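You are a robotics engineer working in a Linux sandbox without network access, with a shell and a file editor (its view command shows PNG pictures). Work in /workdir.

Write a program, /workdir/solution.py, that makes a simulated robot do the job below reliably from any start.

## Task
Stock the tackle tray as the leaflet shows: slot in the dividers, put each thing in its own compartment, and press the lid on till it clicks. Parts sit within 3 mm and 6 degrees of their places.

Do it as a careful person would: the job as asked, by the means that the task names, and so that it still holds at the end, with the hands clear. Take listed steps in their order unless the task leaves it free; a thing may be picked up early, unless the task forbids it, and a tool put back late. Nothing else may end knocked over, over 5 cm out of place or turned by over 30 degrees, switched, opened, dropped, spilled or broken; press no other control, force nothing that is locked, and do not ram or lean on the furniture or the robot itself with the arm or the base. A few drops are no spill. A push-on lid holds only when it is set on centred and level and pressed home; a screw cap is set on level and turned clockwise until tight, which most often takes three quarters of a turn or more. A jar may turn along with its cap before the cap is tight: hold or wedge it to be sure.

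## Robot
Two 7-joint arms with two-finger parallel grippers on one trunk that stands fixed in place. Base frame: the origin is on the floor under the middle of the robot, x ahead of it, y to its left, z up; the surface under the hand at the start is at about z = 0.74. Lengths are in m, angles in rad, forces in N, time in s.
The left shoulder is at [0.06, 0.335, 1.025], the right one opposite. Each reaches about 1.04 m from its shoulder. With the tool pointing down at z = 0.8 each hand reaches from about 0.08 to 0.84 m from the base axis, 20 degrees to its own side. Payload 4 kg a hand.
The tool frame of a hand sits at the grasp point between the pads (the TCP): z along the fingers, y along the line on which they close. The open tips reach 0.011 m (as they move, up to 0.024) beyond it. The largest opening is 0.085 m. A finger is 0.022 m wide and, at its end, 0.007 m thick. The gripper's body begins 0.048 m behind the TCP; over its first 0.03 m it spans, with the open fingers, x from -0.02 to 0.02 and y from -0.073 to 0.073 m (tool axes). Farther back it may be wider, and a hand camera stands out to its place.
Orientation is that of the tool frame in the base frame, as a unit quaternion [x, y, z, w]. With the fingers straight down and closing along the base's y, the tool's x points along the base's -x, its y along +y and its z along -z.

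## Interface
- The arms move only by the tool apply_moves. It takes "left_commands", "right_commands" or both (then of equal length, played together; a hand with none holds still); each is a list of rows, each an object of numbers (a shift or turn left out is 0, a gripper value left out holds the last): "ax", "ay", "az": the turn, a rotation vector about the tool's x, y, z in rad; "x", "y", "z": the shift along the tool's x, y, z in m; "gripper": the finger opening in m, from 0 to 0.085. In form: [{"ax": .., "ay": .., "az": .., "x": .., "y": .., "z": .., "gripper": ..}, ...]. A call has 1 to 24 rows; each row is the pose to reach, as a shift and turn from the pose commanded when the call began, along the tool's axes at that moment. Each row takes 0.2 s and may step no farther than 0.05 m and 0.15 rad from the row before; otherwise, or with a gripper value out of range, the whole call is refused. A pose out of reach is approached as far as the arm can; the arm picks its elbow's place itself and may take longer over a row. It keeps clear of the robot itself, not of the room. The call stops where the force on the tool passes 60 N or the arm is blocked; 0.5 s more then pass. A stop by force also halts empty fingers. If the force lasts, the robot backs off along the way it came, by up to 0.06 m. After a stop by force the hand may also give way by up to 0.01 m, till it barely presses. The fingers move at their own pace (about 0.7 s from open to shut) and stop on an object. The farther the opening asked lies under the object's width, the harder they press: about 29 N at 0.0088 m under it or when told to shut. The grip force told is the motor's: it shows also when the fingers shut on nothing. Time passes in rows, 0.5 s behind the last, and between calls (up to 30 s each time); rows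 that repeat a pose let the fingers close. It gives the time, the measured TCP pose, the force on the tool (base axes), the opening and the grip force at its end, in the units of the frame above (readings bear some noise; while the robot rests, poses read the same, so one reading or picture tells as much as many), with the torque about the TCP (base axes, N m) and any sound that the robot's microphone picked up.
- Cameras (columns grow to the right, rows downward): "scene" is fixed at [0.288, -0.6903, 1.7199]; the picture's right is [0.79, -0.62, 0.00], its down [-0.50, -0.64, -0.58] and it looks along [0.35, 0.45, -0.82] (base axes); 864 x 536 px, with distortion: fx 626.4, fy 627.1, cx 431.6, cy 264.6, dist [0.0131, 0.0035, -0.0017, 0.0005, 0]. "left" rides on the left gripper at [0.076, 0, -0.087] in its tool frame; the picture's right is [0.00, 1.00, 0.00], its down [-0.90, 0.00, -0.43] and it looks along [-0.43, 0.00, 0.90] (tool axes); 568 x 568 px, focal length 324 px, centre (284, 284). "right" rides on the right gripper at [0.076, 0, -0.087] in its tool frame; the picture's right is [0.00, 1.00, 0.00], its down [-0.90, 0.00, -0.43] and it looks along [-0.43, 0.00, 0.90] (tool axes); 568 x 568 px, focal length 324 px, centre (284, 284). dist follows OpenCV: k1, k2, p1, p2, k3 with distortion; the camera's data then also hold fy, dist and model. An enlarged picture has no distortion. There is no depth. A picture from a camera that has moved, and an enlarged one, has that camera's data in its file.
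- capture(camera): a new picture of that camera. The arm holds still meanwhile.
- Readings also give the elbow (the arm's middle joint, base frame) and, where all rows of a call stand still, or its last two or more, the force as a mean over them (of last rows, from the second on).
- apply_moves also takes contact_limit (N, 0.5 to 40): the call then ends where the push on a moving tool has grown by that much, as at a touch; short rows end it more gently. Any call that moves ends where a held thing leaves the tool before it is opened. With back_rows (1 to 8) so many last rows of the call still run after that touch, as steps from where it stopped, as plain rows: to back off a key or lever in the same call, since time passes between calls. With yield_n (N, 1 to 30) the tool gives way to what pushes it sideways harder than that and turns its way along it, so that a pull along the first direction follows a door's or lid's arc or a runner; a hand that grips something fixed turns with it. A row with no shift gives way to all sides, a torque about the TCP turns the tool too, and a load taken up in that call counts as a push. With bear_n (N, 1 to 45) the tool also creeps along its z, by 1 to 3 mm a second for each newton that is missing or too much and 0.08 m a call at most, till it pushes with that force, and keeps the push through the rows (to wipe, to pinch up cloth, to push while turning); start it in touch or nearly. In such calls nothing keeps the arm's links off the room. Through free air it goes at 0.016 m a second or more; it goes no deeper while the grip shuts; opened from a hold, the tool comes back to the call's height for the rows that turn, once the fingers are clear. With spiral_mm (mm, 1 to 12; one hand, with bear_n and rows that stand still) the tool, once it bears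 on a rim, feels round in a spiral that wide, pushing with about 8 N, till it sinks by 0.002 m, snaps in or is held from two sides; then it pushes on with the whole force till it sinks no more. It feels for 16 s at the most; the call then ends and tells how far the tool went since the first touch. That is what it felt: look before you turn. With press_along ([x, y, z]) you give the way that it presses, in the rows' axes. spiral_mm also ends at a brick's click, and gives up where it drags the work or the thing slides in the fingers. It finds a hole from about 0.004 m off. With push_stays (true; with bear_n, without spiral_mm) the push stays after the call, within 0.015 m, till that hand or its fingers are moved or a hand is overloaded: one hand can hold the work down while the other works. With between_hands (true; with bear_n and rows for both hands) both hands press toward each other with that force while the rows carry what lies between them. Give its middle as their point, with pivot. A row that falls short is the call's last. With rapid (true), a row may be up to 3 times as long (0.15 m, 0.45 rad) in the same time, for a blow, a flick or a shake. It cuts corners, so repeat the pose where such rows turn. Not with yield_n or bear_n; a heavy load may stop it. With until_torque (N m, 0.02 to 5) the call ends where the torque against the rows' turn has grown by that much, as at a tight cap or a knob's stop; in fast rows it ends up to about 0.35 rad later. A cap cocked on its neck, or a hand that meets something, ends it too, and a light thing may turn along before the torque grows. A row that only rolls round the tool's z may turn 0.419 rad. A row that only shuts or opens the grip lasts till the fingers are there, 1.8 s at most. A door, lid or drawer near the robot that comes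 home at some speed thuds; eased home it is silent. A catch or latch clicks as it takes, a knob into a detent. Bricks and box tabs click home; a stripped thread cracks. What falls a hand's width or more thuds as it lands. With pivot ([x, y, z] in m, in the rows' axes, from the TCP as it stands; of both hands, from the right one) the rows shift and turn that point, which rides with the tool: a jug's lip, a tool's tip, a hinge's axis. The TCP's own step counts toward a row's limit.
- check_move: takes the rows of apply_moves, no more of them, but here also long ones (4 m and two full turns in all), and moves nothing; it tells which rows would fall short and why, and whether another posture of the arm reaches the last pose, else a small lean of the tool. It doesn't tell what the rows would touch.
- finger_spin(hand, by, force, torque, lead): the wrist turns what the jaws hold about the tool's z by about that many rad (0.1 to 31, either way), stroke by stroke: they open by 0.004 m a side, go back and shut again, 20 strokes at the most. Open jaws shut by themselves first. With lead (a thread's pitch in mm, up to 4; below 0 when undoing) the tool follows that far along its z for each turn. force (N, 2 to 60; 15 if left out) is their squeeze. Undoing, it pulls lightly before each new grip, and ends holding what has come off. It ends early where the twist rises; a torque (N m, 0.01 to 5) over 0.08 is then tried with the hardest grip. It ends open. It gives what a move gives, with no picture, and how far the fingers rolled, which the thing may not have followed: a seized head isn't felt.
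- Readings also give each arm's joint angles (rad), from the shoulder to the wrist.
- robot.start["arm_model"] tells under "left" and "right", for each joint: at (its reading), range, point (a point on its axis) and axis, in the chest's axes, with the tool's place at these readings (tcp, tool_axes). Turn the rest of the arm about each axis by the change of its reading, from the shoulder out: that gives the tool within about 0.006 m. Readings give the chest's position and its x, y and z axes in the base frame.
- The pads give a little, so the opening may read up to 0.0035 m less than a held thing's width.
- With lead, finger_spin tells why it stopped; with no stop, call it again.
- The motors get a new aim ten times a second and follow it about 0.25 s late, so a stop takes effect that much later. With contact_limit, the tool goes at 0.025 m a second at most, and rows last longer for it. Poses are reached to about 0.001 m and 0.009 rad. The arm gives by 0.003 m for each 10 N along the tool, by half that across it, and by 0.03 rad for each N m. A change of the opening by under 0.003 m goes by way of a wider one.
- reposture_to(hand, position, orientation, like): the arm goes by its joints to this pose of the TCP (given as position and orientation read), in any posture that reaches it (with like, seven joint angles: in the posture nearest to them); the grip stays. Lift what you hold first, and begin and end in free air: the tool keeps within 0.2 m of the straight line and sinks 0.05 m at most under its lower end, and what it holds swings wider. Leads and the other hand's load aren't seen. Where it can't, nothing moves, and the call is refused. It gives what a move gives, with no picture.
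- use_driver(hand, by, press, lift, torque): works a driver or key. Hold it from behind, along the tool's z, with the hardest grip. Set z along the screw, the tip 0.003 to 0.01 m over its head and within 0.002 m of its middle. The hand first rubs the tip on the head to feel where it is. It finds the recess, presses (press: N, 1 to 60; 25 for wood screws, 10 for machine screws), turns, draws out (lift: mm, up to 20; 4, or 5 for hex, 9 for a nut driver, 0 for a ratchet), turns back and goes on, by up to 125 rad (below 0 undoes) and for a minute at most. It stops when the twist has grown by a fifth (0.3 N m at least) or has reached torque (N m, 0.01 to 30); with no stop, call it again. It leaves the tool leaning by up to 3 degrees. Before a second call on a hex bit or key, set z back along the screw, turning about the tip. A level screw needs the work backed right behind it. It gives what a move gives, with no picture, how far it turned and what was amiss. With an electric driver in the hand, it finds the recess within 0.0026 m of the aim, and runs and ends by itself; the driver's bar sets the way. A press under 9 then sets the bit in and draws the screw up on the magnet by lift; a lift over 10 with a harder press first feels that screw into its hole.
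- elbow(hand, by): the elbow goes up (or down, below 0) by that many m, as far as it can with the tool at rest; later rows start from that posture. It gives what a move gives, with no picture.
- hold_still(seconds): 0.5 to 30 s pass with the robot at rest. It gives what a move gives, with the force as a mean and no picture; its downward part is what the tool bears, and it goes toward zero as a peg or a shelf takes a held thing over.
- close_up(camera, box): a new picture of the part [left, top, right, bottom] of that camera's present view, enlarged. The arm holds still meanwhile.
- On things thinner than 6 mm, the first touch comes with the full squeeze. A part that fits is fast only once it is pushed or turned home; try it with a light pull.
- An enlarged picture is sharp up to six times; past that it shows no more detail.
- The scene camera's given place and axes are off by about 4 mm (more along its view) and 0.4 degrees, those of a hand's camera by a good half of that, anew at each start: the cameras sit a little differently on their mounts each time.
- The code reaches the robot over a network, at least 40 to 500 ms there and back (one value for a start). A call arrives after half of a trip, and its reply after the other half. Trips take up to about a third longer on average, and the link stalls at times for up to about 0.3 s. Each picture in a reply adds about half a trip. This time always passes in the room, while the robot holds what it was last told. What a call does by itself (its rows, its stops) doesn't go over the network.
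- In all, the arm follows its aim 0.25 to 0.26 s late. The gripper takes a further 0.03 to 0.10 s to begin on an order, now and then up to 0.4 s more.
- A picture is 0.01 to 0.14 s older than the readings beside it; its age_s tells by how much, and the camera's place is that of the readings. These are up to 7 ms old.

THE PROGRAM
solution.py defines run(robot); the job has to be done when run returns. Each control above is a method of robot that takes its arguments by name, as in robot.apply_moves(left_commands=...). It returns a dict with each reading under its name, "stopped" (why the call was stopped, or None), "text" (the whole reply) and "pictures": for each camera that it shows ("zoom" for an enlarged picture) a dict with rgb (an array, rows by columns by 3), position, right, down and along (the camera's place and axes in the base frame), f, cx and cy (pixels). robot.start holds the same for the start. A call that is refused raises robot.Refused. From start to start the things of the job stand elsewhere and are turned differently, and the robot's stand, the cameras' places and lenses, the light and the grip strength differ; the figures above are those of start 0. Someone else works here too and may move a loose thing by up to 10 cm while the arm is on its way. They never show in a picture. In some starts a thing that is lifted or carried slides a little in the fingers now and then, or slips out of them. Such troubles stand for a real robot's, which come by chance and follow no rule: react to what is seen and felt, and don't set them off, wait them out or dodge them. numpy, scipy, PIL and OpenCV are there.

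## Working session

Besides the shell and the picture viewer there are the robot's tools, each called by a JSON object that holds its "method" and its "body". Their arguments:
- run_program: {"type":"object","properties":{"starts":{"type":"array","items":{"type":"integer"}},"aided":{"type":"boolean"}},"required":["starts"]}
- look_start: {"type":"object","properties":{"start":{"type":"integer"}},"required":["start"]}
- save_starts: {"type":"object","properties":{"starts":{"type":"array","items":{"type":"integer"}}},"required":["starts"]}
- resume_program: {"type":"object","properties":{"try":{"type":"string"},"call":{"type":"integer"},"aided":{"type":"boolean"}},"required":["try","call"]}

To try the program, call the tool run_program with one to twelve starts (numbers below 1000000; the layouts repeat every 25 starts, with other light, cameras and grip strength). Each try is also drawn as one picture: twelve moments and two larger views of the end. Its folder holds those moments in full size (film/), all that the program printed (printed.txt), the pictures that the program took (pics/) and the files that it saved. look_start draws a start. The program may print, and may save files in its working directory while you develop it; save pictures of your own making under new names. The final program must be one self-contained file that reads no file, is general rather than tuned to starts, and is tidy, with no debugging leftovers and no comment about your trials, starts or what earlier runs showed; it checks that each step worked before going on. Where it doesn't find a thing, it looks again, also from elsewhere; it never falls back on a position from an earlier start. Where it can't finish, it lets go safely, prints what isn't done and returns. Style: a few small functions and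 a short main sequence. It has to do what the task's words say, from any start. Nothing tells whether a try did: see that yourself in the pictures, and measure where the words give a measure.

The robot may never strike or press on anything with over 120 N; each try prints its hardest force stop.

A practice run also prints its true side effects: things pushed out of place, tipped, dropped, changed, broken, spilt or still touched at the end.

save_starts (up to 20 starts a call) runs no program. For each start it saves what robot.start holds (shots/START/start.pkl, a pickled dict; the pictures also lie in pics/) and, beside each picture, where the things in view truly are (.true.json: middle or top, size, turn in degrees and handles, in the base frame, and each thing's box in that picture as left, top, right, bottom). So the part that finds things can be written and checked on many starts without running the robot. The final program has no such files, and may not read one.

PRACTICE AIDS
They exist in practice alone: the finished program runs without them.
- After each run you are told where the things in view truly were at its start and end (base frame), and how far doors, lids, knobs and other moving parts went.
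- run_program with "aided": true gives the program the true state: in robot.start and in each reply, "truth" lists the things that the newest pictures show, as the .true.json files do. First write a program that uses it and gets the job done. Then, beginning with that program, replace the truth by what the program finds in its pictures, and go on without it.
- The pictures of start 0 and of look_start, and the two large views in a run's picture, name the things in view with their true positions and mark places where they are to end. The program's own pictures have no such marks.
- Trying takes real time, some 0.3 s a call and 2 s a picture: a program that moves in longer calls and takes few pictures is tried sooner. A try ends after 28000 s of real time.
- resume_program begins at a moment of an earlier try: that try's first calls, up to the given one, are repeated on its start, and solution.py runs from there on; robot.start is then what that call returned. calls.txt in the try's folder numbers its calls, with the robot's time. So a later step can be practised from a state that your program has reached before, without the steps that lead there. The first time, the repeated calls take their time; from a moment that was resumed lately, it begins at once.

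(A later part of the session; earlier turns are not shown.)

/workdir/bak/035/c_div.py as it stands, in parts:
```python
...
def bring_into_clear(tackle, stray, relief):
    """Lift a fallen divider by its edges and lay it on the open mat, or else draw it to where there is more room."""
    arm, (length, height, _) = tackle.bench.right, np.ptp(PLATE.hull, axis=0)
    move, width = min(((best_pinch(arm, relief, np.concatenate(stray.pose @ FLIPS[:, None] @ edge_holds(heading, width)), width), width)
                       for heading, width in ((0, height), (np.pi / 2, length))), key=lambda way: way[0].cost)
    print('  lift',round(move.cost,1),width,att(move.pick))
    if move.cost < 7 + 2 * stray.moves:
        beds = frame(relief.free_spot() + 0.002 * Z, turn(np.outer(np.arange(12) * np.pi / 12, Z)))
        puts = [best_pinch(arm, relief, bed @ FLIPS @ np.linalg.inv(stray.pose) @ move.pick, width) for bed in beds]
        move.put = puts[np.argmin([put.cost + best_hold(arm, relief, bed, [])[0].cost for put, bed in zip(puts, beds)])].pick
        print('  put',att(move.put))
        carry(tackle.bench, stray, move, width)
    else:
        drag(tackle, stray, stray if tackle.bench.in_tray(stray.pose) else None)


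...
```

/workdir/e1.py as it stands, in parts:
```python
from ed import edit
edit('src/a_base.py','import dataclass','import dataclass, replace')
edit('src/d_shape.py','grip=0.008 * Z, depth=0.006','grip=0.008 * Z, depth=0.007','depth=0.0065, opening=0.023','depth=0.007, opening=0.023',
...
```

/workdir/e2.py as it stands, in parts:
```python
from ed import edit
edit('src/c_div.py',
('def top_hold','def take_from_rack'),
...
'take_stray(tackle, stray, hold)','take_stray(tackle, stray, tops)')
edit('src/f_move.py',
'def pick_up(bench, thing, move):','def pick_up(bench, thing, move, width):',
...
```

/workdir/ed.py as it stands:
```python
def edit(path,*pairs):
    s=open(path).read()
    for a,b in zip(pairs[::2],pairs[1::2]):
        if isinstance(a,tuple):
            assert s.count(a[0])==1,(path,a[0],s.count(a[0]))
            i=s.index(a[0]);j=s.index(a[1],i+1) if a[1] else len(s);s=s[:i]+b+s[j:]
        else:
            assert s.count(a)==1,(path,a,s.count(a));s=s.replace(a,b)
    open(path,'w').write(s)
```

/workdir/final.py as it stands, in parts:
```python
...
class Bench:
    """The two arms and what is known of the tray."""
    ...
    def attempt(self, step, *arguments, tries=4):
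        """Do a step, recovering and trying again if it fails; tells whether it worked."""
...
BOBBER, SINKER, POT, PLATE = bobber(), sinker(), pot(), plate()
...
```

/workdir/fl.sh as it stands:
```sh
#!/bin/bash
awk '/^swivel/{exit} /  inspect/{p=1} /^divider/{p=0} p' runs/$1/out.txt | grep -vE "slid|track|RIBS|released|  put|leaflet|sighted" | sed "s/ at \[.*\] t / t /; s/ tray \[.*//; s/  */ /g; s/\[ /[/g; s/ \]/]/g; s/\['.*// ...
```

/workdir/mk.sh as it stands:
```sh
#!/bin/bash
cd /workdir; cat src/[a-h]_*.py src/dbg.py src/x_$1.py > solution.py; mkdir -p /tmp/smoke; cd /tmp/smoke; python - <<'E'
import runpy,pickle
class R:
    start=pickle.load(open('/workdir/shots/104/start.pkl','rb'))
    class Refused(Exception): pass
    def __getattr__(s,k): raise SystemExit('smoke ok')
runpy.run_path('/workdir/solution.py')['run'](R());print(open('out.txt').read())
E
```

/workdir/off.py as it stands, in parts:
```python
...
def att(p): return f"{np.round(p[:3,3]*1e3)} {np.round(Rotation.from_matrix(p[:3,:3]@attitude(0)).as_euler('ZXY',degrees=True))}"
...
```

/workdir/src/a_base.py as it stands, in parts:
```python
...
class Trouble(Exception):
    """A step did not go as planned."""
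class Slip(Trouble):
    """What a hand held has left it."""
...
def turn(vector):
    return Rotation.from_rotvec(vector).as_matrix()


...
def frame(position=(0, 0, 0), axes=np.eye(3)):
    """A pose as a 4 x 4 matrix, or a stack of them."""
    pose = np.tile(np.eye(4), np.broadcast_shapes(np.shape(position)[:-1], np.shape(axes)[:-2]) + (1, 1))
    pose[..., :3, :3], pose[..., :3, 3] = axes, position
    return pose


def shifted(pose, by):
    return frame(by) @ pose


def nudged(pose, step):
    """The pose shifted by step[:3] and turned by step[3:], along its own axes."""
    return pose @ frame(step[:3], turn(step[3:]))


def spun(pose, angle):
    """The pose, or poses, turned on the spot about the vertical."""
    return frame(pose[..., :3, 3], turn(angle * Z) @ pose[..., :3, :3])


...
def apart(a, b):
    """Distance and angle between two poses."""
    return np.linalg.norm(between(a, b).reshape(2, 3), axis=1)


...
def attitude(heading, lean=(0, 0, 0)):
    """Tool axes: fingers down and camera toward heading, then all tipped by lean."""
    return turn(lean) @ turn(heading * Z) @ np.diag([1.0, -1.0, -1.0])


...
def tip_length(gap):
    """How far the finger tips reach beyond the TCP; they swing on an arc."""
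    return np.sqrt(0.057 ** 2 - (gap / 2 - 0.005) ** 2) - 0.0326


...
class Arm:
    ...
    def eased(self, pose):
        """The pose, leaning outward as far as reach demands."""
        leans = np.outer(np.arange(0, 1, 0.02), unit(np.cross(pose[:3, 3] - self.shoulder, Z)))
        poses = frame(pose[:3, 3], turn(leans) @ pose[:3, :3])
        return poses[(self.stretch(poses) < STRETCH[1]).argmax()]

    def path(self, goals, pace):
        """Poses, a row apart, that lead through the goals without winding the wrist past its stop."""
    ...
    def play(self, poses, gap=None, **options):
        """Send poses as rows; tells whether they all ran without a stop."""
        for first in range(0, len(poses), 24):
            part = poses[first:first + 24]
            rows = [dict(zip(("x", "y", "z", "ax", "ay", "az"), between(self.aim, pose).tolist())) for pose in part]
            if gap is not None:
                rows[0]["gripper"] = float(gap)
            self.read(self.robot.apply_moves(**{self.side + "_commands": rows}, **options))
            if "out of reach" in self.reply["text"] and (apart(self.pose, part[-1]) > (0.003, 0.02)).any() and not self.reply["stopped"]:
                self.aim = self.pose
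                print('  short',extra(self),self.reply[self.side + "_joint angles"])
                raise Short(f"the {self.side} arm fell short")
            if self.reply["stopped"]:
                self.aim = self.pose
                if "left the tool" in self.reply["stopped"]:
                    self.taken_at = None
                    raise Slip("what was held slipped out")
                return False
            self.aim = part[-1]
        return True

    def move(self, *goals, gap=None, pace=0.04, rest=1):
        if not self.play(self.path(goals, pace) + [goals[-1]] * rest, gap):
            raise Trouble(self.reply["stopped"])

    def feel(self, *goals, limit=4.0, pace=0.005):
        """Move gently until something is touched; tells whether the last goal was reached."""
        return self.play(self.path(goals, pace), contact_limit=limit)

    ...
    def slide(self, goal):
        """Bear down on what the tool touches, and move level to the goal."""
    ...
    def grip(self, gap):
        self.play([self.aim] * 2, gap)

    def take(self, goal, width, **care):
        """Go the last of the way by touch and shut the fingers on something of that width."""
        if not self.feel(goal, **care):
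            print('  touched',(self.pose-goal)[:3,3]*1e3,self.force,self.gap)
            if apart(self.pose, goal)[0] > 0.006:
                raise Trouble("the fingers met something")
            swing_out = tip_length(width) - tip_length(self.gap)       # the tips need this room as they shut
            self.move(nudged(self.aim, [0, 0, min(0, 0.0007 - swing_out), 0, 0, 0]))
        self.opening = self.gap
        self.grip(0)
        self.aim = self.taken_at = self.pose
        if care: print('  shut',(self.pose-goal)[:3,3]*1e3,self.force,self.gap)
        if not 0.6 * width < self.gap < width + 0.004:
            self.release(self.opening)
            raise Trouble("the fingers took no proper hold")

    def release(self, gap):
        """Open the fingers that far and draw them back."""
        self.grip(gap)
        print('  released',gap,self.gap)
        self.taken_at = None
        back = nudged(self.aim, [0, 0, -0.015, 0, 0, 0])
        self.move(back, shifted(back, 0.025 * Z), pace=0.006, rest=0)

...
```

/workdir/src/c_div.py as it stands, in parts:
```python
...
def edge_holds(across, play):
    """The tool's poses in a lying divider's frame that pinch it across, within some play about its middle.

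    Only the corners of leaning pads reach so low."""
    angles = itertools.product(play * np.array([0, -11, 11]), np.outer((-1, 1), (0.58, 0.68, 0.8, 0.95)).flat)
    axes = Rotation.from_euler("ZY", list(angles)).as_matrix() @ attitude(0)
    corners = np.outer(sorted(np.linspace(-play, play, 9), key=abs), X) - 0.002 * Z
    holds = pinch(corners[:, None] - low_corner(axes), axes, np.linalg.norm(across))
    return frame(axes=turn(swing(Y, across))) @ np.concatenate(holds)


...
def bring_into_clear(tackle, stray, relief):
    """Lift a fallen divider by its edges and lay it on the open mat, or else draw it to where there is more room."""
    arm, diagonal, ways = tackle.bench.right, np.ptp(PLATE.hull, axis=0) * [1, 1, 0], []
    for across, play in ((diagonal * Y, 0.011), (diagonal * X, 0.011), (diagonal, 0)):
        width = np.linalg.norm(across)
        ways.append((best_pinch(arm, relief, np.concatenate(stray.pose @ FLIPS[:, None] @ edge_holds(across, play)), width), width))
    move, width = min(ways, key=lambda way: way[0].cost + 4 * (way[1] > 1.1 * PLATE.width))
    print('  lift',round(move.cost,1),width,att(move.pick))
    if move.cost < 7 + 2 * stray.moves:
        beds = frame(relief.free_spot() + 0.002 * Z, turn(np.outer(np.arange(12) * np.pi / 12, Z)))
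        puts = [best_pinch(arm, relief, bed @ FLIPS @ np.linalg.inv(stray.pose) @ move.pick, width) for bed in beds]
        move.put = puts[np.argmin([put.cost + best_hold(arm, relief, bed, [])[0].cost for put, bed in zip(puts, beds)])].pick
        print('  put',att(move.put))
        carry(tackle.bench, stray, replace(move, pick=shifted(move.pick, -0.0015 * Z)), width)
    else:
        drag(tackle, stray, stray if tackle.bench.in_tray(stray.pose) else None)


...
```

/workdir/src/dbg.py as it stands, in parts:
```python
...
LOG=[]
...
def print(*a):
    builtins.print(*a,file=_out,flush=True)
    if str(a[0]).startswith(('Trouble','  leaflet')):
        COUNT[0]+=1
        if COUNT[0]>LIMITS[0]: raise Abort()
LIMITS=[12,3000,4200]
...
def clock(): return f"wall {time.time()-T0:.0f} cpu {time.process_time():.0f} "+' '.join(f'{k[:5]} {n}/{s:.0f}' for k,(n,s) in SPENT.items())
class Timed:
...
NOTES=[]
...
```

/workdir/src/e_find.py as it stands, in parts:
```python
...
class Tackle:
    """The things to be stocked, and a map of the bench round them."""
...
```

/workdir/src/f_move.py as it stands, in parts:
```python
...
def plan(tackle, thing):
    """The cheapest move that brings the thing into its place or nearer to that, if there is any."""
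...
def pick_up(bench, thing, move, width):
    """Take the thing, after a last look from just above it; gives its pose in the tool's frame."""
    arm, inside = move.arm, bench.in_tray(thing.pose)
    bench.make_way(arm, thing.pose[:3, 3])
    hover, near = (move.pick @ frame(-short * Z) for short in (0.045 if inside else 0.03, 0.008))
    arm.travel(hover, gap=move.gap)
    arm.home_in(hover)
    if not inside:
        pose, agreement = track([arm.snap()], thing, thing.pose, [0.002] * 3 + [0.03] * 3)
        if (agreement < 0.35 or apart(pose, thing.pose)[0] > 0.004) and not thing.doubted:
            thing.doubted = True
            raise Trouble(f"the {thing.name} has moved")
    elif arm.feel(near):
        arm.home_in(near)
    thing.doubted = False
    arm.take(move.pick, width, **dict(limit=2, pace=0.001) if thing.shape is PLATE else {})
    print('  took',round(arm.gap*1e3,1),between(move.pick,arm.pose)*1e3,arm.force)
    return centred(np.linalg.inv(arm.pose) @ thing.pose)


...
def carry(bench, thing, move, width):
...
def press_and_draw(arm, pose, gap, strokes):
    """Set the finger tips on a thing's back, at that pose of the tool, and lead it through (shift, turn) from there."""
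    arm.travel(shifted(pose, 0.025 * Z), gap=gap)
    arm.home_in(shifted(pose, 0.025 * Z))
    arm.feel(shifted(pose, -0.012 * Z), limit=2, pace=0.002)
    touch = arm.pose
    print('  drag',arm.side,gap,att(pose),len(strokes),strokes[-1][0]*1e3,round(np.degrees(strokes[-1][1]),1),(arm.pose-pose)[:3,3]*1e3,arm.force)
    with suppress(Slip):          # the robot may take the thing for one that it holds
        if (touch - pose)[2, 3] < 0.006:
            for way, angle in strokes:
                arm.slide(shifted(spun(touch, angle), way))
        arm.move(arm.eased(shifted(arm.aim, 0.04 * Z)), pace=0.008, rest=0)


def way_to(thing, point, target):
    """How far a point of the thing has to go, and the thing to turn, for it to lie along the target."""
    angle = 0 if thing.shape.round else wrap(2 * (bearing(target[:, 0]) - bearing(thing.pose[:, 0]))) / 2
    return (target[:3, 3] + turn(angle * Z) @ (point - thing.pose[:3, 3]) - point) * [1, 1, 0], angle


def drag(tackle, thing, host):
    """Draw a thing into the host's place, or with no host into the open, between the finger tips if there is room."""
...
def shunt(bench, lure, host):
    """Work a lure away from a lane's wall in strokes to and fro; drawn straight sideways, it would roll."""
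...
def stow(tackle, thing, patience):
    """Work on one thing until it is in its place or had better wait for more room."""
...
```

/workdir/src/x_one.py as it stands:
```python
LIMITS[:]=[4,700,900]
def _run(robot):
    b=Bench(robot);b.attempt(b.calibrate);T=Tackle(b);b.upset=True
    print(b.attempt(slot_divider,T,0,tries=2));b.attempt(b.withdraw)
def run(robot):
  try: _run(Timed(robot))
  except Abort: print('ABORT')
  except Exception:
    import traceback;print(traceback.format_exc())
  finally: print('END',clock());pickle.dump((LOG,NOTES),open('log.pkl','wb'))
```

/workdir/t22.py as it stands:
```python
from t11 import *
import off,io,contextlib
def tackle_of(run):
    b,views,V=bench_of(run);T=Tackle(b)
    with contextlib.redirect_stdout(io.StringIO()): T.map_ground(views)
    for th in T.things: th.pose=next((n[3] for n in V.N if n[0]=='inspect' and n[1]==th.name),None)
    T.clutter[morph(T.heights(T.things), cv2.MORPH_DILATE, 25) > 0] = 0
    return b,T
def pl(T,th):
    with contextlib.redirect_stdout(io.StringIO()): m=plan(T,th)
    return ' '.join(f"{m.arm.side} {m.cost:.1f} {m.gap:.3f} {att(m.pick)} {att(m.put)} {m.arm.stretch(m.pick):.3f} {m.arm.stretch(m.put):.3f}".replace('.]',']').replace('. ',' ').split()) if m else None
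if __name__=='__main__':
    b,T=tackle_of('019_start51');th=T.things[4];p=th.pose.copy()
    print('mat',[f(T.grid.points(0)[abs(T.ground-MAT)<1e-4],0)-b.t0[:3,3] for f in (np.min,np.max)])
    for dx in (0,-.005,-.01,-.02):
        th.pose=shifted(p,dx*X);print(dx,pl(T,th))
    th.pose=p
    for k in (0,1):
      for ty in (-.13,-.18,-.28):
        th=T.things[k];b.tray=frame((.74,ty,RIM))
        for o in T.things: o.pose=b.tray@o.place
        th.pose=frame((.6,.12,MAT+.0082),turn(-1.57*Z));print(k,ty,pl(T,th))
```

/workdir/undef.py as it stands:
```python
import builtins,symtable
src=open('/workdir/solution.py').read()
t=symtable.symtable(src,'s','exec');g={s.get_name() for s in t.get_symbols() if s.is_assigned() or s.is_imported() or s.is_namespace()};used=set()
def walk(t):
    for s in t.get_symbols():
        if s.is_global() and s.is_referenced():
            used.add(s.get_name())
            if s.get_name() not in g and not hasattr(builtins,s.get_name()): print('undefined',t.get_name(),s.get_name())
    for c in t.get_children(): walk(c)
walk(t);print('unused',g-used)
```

```bash
cd /workdir && python - <<'E'
from ed import edit
edit('src/a_base.py',("    def take(self, goal, width, **care):","    def release"),'''    def take(self, goal, width, flat=False):
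        """Go the last of the way by touch and shut the fingers on something of that width."""
        if not (self.feel(goal, limit=2, pace=0.001) if flat else self.feel(goal)):
            print('  touched',(self.pose-goal)[:3,3]*1e3,self.force,self.gap)
            if apart(self.pose, goal)[0] > 0.006:
                raise Trouble("the fingers met something")
            swing_out = tip_length(width) - tip_length(self.gap)       # the tips need this room as they shut
            self.move(nudged(self.aim, [0, 0, min(0, 0.0007 - swing_out), 0, 0, 0]))
        self.opening, least = self.gap, width - 0.003 if flat else 0.6 * width
        self.grip(least - 0.008 if flat else 0)
        self.aim = self.taken_at = self.pose
        if flat: print('  shut',(self.pose-goal)[:3,3]*1e3,self.force,self.gap)
        if not least < self.gap < width + 0.004:
            self.release(self.opening)
            raise Trouble("the fingers took no proper hold")

''',
'''                if "left the tool" in self.reply["stopped"]:
''','''                if "left the tool" in self.reply["stopped"] and self.taken_at is not None:
''',
'''        if not self.play(self.path(goals, pace) + [goals[-1]] * rest, gap):
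            raise Trouble(self.reply["stopped"])
''','''        while not self.play(self.path(goals, pace) + [goals[-1]] * rest, gap):
            if "left the tool" not in self.reply["stopped"]:       # which is also said of a thing that was only touched
                raise Trouble(self.reply["stopped"])
''')
edit('src/f_move.py',"    arm.take(move.pick, width, **dict(limit=2, pace=0.001) if thing.shape is PLATE else {})\n","    flat = thing.shape is PLATE and width > 0.01\n    arm.take(move.pick @ frame(0.0018 * flat * Z), width, flat)\n",
("    with suppress(Slip):          # the robot may","def way_to"),'''    if (touch - pose)[2, 3] < 0.006:
        for way, angle in strokes:
            arm.slide(shifted(spun(touch, angle), way))
    arm.move(arm.eased(shifted(arm.aim, 0.04 * Z)), pace=0.008, rest=0)


''')
edit('src/c_div.py',"replace(move, pick=shifted(move.pick, -0.0015 * Z))","move","(diagonal, 0)):","(diagonal * [1, 0.96, 0], 0)):")
E
sed -i 's/tries=2/tries=3/' src/x_one.py; ./mk.sh one
```

```text
smoke ok
```

{"method": "resume_program", "body": {"try": "036_start211", "call": 37}}

```text
start 211: the program ran to its end; ended at 352 s after 117 calls; force stops 0; side effects: none; picture: runs/044_start211/film.png
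truly, at the start (base frame, m): divider middle [0.52, -0.004, 0.767], turned 0.0 degrees; divider middle [0.52, -0.04, 0.767], turned 0.0 degrees; divider middle [0.52, -0.076, 0.767], turned 0.0 degrees; divider middle [0.52, -0.112, 0.767], turned 0.0 degrees; divider middle [0.52, -0.148, 0.767], turned 0.0 degrees; divider middle [0.52, -0.184, 0.767], turned 0.0 degrees; divider middle [0.52, -0.22, 0.767], turned 0.0 degrees; divider middle [0.52, -0.256, 0.767], turned 0.0 degrees; blue minnow lure middle [0.831, 0.114, 0.753], turned 154.0 degrees; pink minnow lure middle [0.639, 0.293, 0.748], turned -157.0 degrees; red crankbait middle [0.502, 0.307, 0.749], turned 46.0 degrees; yellow crankbait middle [0.711, 0.169, 0.759], turned 96.0 degrees; green crankbait middle [0.519, 0.087, 0.759], turned -170.0 degrees; round bobber middle [0.447, 0.316, 0.753], turned -69.0 degrees; round bobber middle [0.438, -0.014, 0.754], turned 94.0 degrees; bell sinker middle [0.772, 0.056, 0.762], turned 81.0 degrees
truly, at the end (base frame, m): divider middle [0.637, -0.057, 0.755], turned 59.0 degrees; divider middle [0.52, -0.04, 0.767], turned 0.0 degrees; divider middle [0.52, -0.076, 0.767], turned 0.0 degrees; divider middle [0.52, -0.112, 0.767], turned 0.0 degrees; divider middle [0.52, -0.148, 0.767], turned 0.0 degrees; divider middle [0.52, -0.184, 0.767], turned 0.0 degrees; divider middle [0.52, -0.22, 0.767], turned 0.0 degrees; divider middle [0.52, -0.256, 0.767], turned 0.0 degrees; blue minnow lure middle [0.831, 0.114, 0.753], turned 154.0 degrees; pink minnow lure middle [0.639, 0.293, 0.748], turned -157.0 degrees; yellow crankbait middle [0.711, 0.169, 0.759], turned 96.0 degrees; green crankbait middle [0.519, 0.087, 0.759], turned -170.0 degrees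; round bobber middle [0.447, 0.316, 0.753], turned -69.0 degrees; round bobber middle [0.438, -0.014, 0.754], turned 94.0 degrees; bell sinker middle [0.772, 0.056, 0.762], turned 81.0 degrees; bell sinker middle [0.646, 0.141, 0.762], turned -110.0 degrees
```

```bash
cd /workdir; ./fl.sh 044_start211
```

```text
 inspect right [13, 14] [629.1 -62.5 755.7] [-0.01 0.15 60.1] tilt 0
 fallen 45.9 0.0573 [612 -53 774] [150 -0 50]
 lift 4.3 0.06594436746227839 [629 -62 774] [180 0 33]
 touched [-1.5 -0.11 0.69] [0.8 -0.1 0.3] 0.0719
 shut [-0.59 1.5 5.1] [-0.1 1.1 4.9] 0.0558
Trouble: the fingers took no proper hold t 230.5
 inspect right [25, 26] [631.4 -65 754.9] [-0.67 0.11 -118.5] tilt 1
 fallen 46.8 0.0573 [614 -56 773] [151 0 50]
 lift 5.2 0.06594436746227839 [631 -65 773] [1 0 -33]
 touched [-1.8 0.54 2.1] [0.7 -0.8 -0.8] 0.0725
 shut [-1.2 0.54 8.0] [-0.1 -0.7 0.8] 0.0556
Trouble: the fingers took no proper hold t 285.4
 inspect right [31, 32] [634.4 -58.7 755.6] [0.43 0.35 -120.7] tilt 0
 fallen 46.0 0.0573 [618 -49 773] [149 0 50]
 lift 4.4 0.06594436746227839 [634 -59 774] [-1 0 -33]
 touched [-0.92 0.28 0.67] [0.2 -0.4 1.2] 0.0723
 shut [-1.1 1.2 5.9] [-0.6 -0.2 0.8] 0.0558
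Trouble: the fingers took no proper hold t 334.3
False
END wall 438 cpu 61 apply 82/318 captu 21/34 close 14/25
```

```bash
cd /workdir && python - <<'E'
from ed import edit
edit('src/f_move.py',"    flat = thing.shape is PLATE and width > 0.01\n    arm.take(move.pick @ frame(0.0018 * flat * Z), width, flat)\n","    arm.take(move.pick, width, flat=thing.shape is PLATE and width > 0.01)\n")
edit('src/c_div.py',"carry(tackle.bench, stray, move, width)","carry(tackle.bench, stray, replace(move, pick=move.pick @ frame(0.004 * Z)), width)","key=abs), X) - 0.002 * Z","key=abs), X)","if move.cost < 7 + 2","if move.cost < 6 + 2")
E
./mk.sh one
```

```text
smoke ok
```

{"method": "resume_program", "body": {"try": "036_start211", "call": 37}}

```text
start 211: the program ran to its end; ended at 370 s after 125 calls; force stops 0; side effects: none; picture: runs/045_start211/film.png
truly, at the start (base frame, m): divider middle [0.52, -0.004, 0.767], turned 0.0 degrees; divider middle [0.52, -0.04, 0.767], turned 0.0 degrees; divider middle [0.52, -0.076, 0.767], turned 0.0 degrees; divider middle [0.52, -0.112, 0.767], turned 0.0 degrees; divider middle [0.52, -0.148, 0.767], turned 0.0 degrees; divider middle [0.52, -0.184, 0.767], turned 0.0 degrees; divider middle [0.52, -0.22, 0.767], turned 0.0 degrees; divider middle [0.52, -0.256, 0.767], turned 0.0 degrees; blue minnow lure middle [0.831, 0.114, 0.753], turned 154.0 degrees; pink minnow lure middle [0.639, 0.293, 0.748], turned -157.0 degrees; red crankbait middle [0.502, 0.307, 0.749], turned 46.0 degrees; yellow crankbait middle [0.711, 0.169, 0.759], turned 96.0 degrees; green crankbait middle [0.519, 0.087, 0.759], turned -170.0 degrees; round bobber middle [0.447, 0.316, 0.753], turned -69.0 degrees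; round bobber middle [0.438, -0.014, 0.754], turned 94.0 degrees; bell sinker middle [0.772, 0.056, 0.762], turned 81.0 degrees
truly, at the end (base frame, m): divider middle [0.63, -0.038, 0.771], turned 180.0 degrees; divider middle [0.52, -0.04, 0.767], turned 0.0 degrees; divider middle [0.52, -0.076, 0.767], turned 0.0 degrees; divider middle [0.52, -0.112, 0.767], turned 0.0 degrees; divider middle [0.52, -0.148, 0.767], turned 0.0 degrees; divider middle [0.52, -0.184, 0.767], turned 0.0 degrees; divider middle [0.52, -0.22, 0.767], turned 0.0 degrees; divider middle [0.52, -0.256, 0.767], turned 0.0 degrees; blue minnow lure middle [0.831, 0.114, 0.753], turned 154.0 degrees; pink minnow lure middle [0.639, 0.293, 0.748], turned -157.0 degrees; red crankbait middle [0.502, 0.307, 0.749], turned 46.0 degrees; yellow crankbait middle [0.711, 0.169, 0.759], turned 96.0 degrees; green crankbait middle [0.519, 0.087, 0.759], turned -170.0 degrees; round bobber middle [0.447, 0.316, 0.753], turned -69.0 degrees; round bobber middle [0.438, -0.014, 0.754], turned 94.0 degrees; bell sinker middle [0.772, 0.056, 0.762], turned 81.0 degrees
```

```bash
cd /workdir; ./fl.sh 045_start211
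```

```text
 inspect right [13, 14] [628.9 -62.8 754.8] [0.12 0.24 -120.1] tilt 0
 fallen 46.9 0.0573 [612 -53 773] [150 -0 50]
 lift 3.1 0.06594436746227839 [629 -63 775] [-1 0 -33]
 touched [-0.56 0.71 1.4] [-0.4 1 0.2] 0.0718
 shut [-0.86 0.71 3.2] [-0.1 -0.5 3.4] 0.0651
 took 65.1 [1.0 -0.7 -3.1 3.1 0.22 -1.6] [-0.1 -0.5 3.4]
Trouble: what was held slipped out t 230.6
 inspect right [25, 26] [629.2 -61.8 754.9] [-0.04 -0.08 -118.7] tilt 0
 fallen 46.8 0.0573 [612 -52 773] [151 0 50]
 lift 3.0 0.06594436746227839 [629 -62 775] [1 0 -33]
 touched [-0.19 -0.41 1.0] [0 -0.2 0.1] 0.072
 shut [-1.2 -0.11 2.9] [-0.3 -0.4 3.9] 0.065
 took 65.0 [0.56 0.08 -3.2 1.2 2.1 0.16] [-0.3 -0.4 3.9]
 staged [0.79 0.31 1.9] [-0.5 -0.1 0.6] 65.0
 inspect left [27, 28] [505.1 153.7 753] [2.0 -0.53 -135.4] tilt 2
 fallen 4.1 0.0573 [517 142 772] [-45 0 42]
 shut [0.11 0.04 1.7] [0 -0.6 -0.2] 0.0569
 took 56.9 [-1.1 -0.11 -1.3 -0.11 -3.2 -3.0] [0 -0.6 -0.2]
 in hand [-1.2 -2.4 -1.0 2.3 -1.4 9.5] 76.0 [31, 32]
 seat [0.67 -0.05 0.4] []
 check 33 [-0 0.17 0 0 0 5.8]
True
END wall 471 cpu 48 apply 91/366 captu 18/29 close 16/25
```

```bash
cd /workdir && cat > src/x_fall.py <<'E'
LIMITS[:]=[24,1900,3000]
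_a=aim_at_place;FELL=set()
def aim_at_place(bench,thing,move,held):
    if thing.name not in FELL:
        FELL.add(thing.name);r=move.arm
        d=np.r_[rng.choice([-1,1])*rng.uniform(.006,.02),rng.uniform(-.01,.012),.008]
        print('  DROP',d*1e3)
        r.move(r.eased(shifted(r.aim,d)),rest=0);r.taken_at=None;r.grip(.05);raise Slip('let fall')
    return _a(bench,thing,move,held)
def _run(robot):
    b=Bench(robot);b.attempt(b.calibrate);T=Tackle(b)
    for count in range(8):
        if not b.attempt(slot_divider,T,count,tries=8): return print('Not done')
    b.attempt(T.chart)
    ks=[rng.integers(0,2),rng.integers(2,5),rng.integers(5,7),rng.integers(7,9),rng.integers(9,11)];rng.shuffle(ks)
    for k in ks+list(rng.permutation(5)):
        stow(T,T.things[k],40)
    b.attempt(b.withdraw);print('all stocked')
def run(robot):
  global rng
  rng=np.random.default_rng(int(abs(robot.start['pictures']['scene']['position'][0])*1e6))
  try: _run(Timed(robot))
  except Abort: print('ABORT')
  except Exception:
    import traceback;print(traceback.format_exc())
  finally: print('END',clock());pickle.dump((LOG,NOTES),open('log.pkl','wb'))
E
./mk.sh fall; python undef.py; mkdir -p bak/046; cp src/* bak/046; cat > t29.py <<'E'
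from t22 import *
import off
off.press_and_draw=lambda arm,pose,gap,strokes:print(att(pose),gap,[(np.round(w*1e3,1),round(a,2)) for w,a in strokes])
b,T=tackle_of('036_start214');b.arm_for=lambda p:b.right
t=T.things[2];t.pose=frame((.674,-.1335,.7628),turn(np.radians(96)*Z))
shunt(b,t,t);drag(T,t,t);t.botched=(frame(axes=attitude(0)),);t.pose[0,3]=.685;print(plan(T,t))
E
python t29.py 2>&1 | tail -12
```

```text
undefined aim_at_place rng
undefined _run rng
unused {'HANDLE_TOP', 'ENDS_Y', 'run'}
[ 677. -128.  796.] [6. 0. 0.] 0.012 [(array([ 2.3, -9.5, -0. ]), np.float64(-0.02)), (array([4.6, 6.5, 0. ]), np.float64(-0.04)), (array([ 6.9, -9.5, -0. ]), np.float64(-0.05)), (array([9.3, 6.5, 0. ]), np.float64(-0.07)), (array([11.6, -9.5, -0. ]), np.float64(-0.09)), (array([13.9,  6.5,  0. ]), np.float64(-0.11)), (array([13.9, -1.5,  0. ]), np.float64(-0.11))]
[ 678. -114.  797.] [96.  0. -6.] 0 [(array([14.7, -1.4,  0. ]), np.float64(-0.11))]
  plan [] spot [ 0.56 -0.03  0.75] 1.2
Nonesmoke ok
```

```bash
cd /workdir && ls && wc -l src/*.py solution.py && cat mk.sh && cat src/x_fall.py && ls runs | tail -5
```

```text
__pycache__
bak
cal22.npy
dr.py
dv.sh
e1.py
e2.py
ed.py
final.py
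fit0.py
fl.sh
geo0.py
hist.py
lg.sh
lib0.py
mk.sh
mont.py
off.py
pics
runs
shots
sm.sh
solution.py
src
start0
t1.py
t10.py
t11.py
t12.py
t13.py
t14.py
t15.py
t16.py
t17.py
t18.pkl
t18.py
t19.py
t2.py
t20.pkl
t20.py
t21.py
t22.py
t23.py
t24.py
t25.py
t26.py
t27.py
t28.py
t29.py
t3.py
t4.py
t5.py
t6.py
t7.py
t8.py
t9.py
th.sh
tidy.py
undef.py
view
vw.py
   534 src/a_base.py
   161 src/b_tray.py
   260 src/c_div.py
   221 src/d_shape.py
    37 src/dbg.py
   197 src/e_find.py
   372 src/f_move.py
   108 src/g_lid.py
    22 src/h_main.py
    26 src/x_collect.py
    14 src/x_div.py
    26 src/x_drop.py
    26 src/x_fall.py
    22 src/x_fing.py
     7 src/x_full.py
    18 src/x_mix.py
    10 src/x_one.py
     7 src/x_plain.py
    32 src/x_prof.py
    32 src/x_res.py
  1938 solution.py
  4070 total
#!/bin/bash
cd /workdir; cat src/[a-h]_*.py src/dbg.py src/x_$1.py > solution.py; mkdir -p /tmp/smoke; cd /tmp/smoke; python - <<'E'
import runpy,pickle
class R:
    start=pickle.load(open('/workdir/shots/104/start.pkl','rb'))
    class Refused(Exception): pass
    def __getattr__(s,k): raise SystemExit('smoke ok')
runpy.run_path('/workdir/solution.py')['run'](R());print(open('out.txt').read())
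E
LIMITS[:]=[24,1900,3000]
_a=aim_at_place;FELL=set()
def aim_at_place(bench,thing,move,held):
    if thing.name not in FELL:
        FELL.add(thing.name);r=move.arm
        d=np.r_[rng.choice([-1,1])*rng.uniform(.006,.02),rng.uniform(-.01,.012),.008]
        print('  DROP',d*1e3)
        r.move(r.eased(shifted(r.aim,d)),rest=0);r.taken_at=None;r.grip(.05);raise Slip('let fall')
    return _a(bench,thing,move,held)
def _run(robot):
    b=Bench(robot);b.attempt(b.calibrate);T=Tackle(b)
    for count in range(8):
        if not b.attempt(slot_divider,T,count,tries=8): return print('Not done')
    b.attempt(T.chart)
    ks=[rng.integers(0,2),rng.integers(2,5),rng.integers(5,7),rng.integers(7,9),rng.integers(9,11)];rng.shuffle(ks)
    for k in ks+list(rng.permutation(5)):
        stow(T,T.things[k],40)
    b.attempt(b.withdraw);print('all stocked')
def run(robot):
  global rng
  rng=np.random.default_rng(int(abs(robot.start['pictures']['scene']['position'][0])*1e6))
  try: _run(Timed(robot))
  except Abort: print('ABORT')
  except Exception:
    import traceback;print(traceback.format_exc())
  finally: print('END',clock());pickle.dump((LOG,NOTES),open('log.pkl','wb'))
041_start211
042_start211
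043_start211
044_start211
045_start211
```

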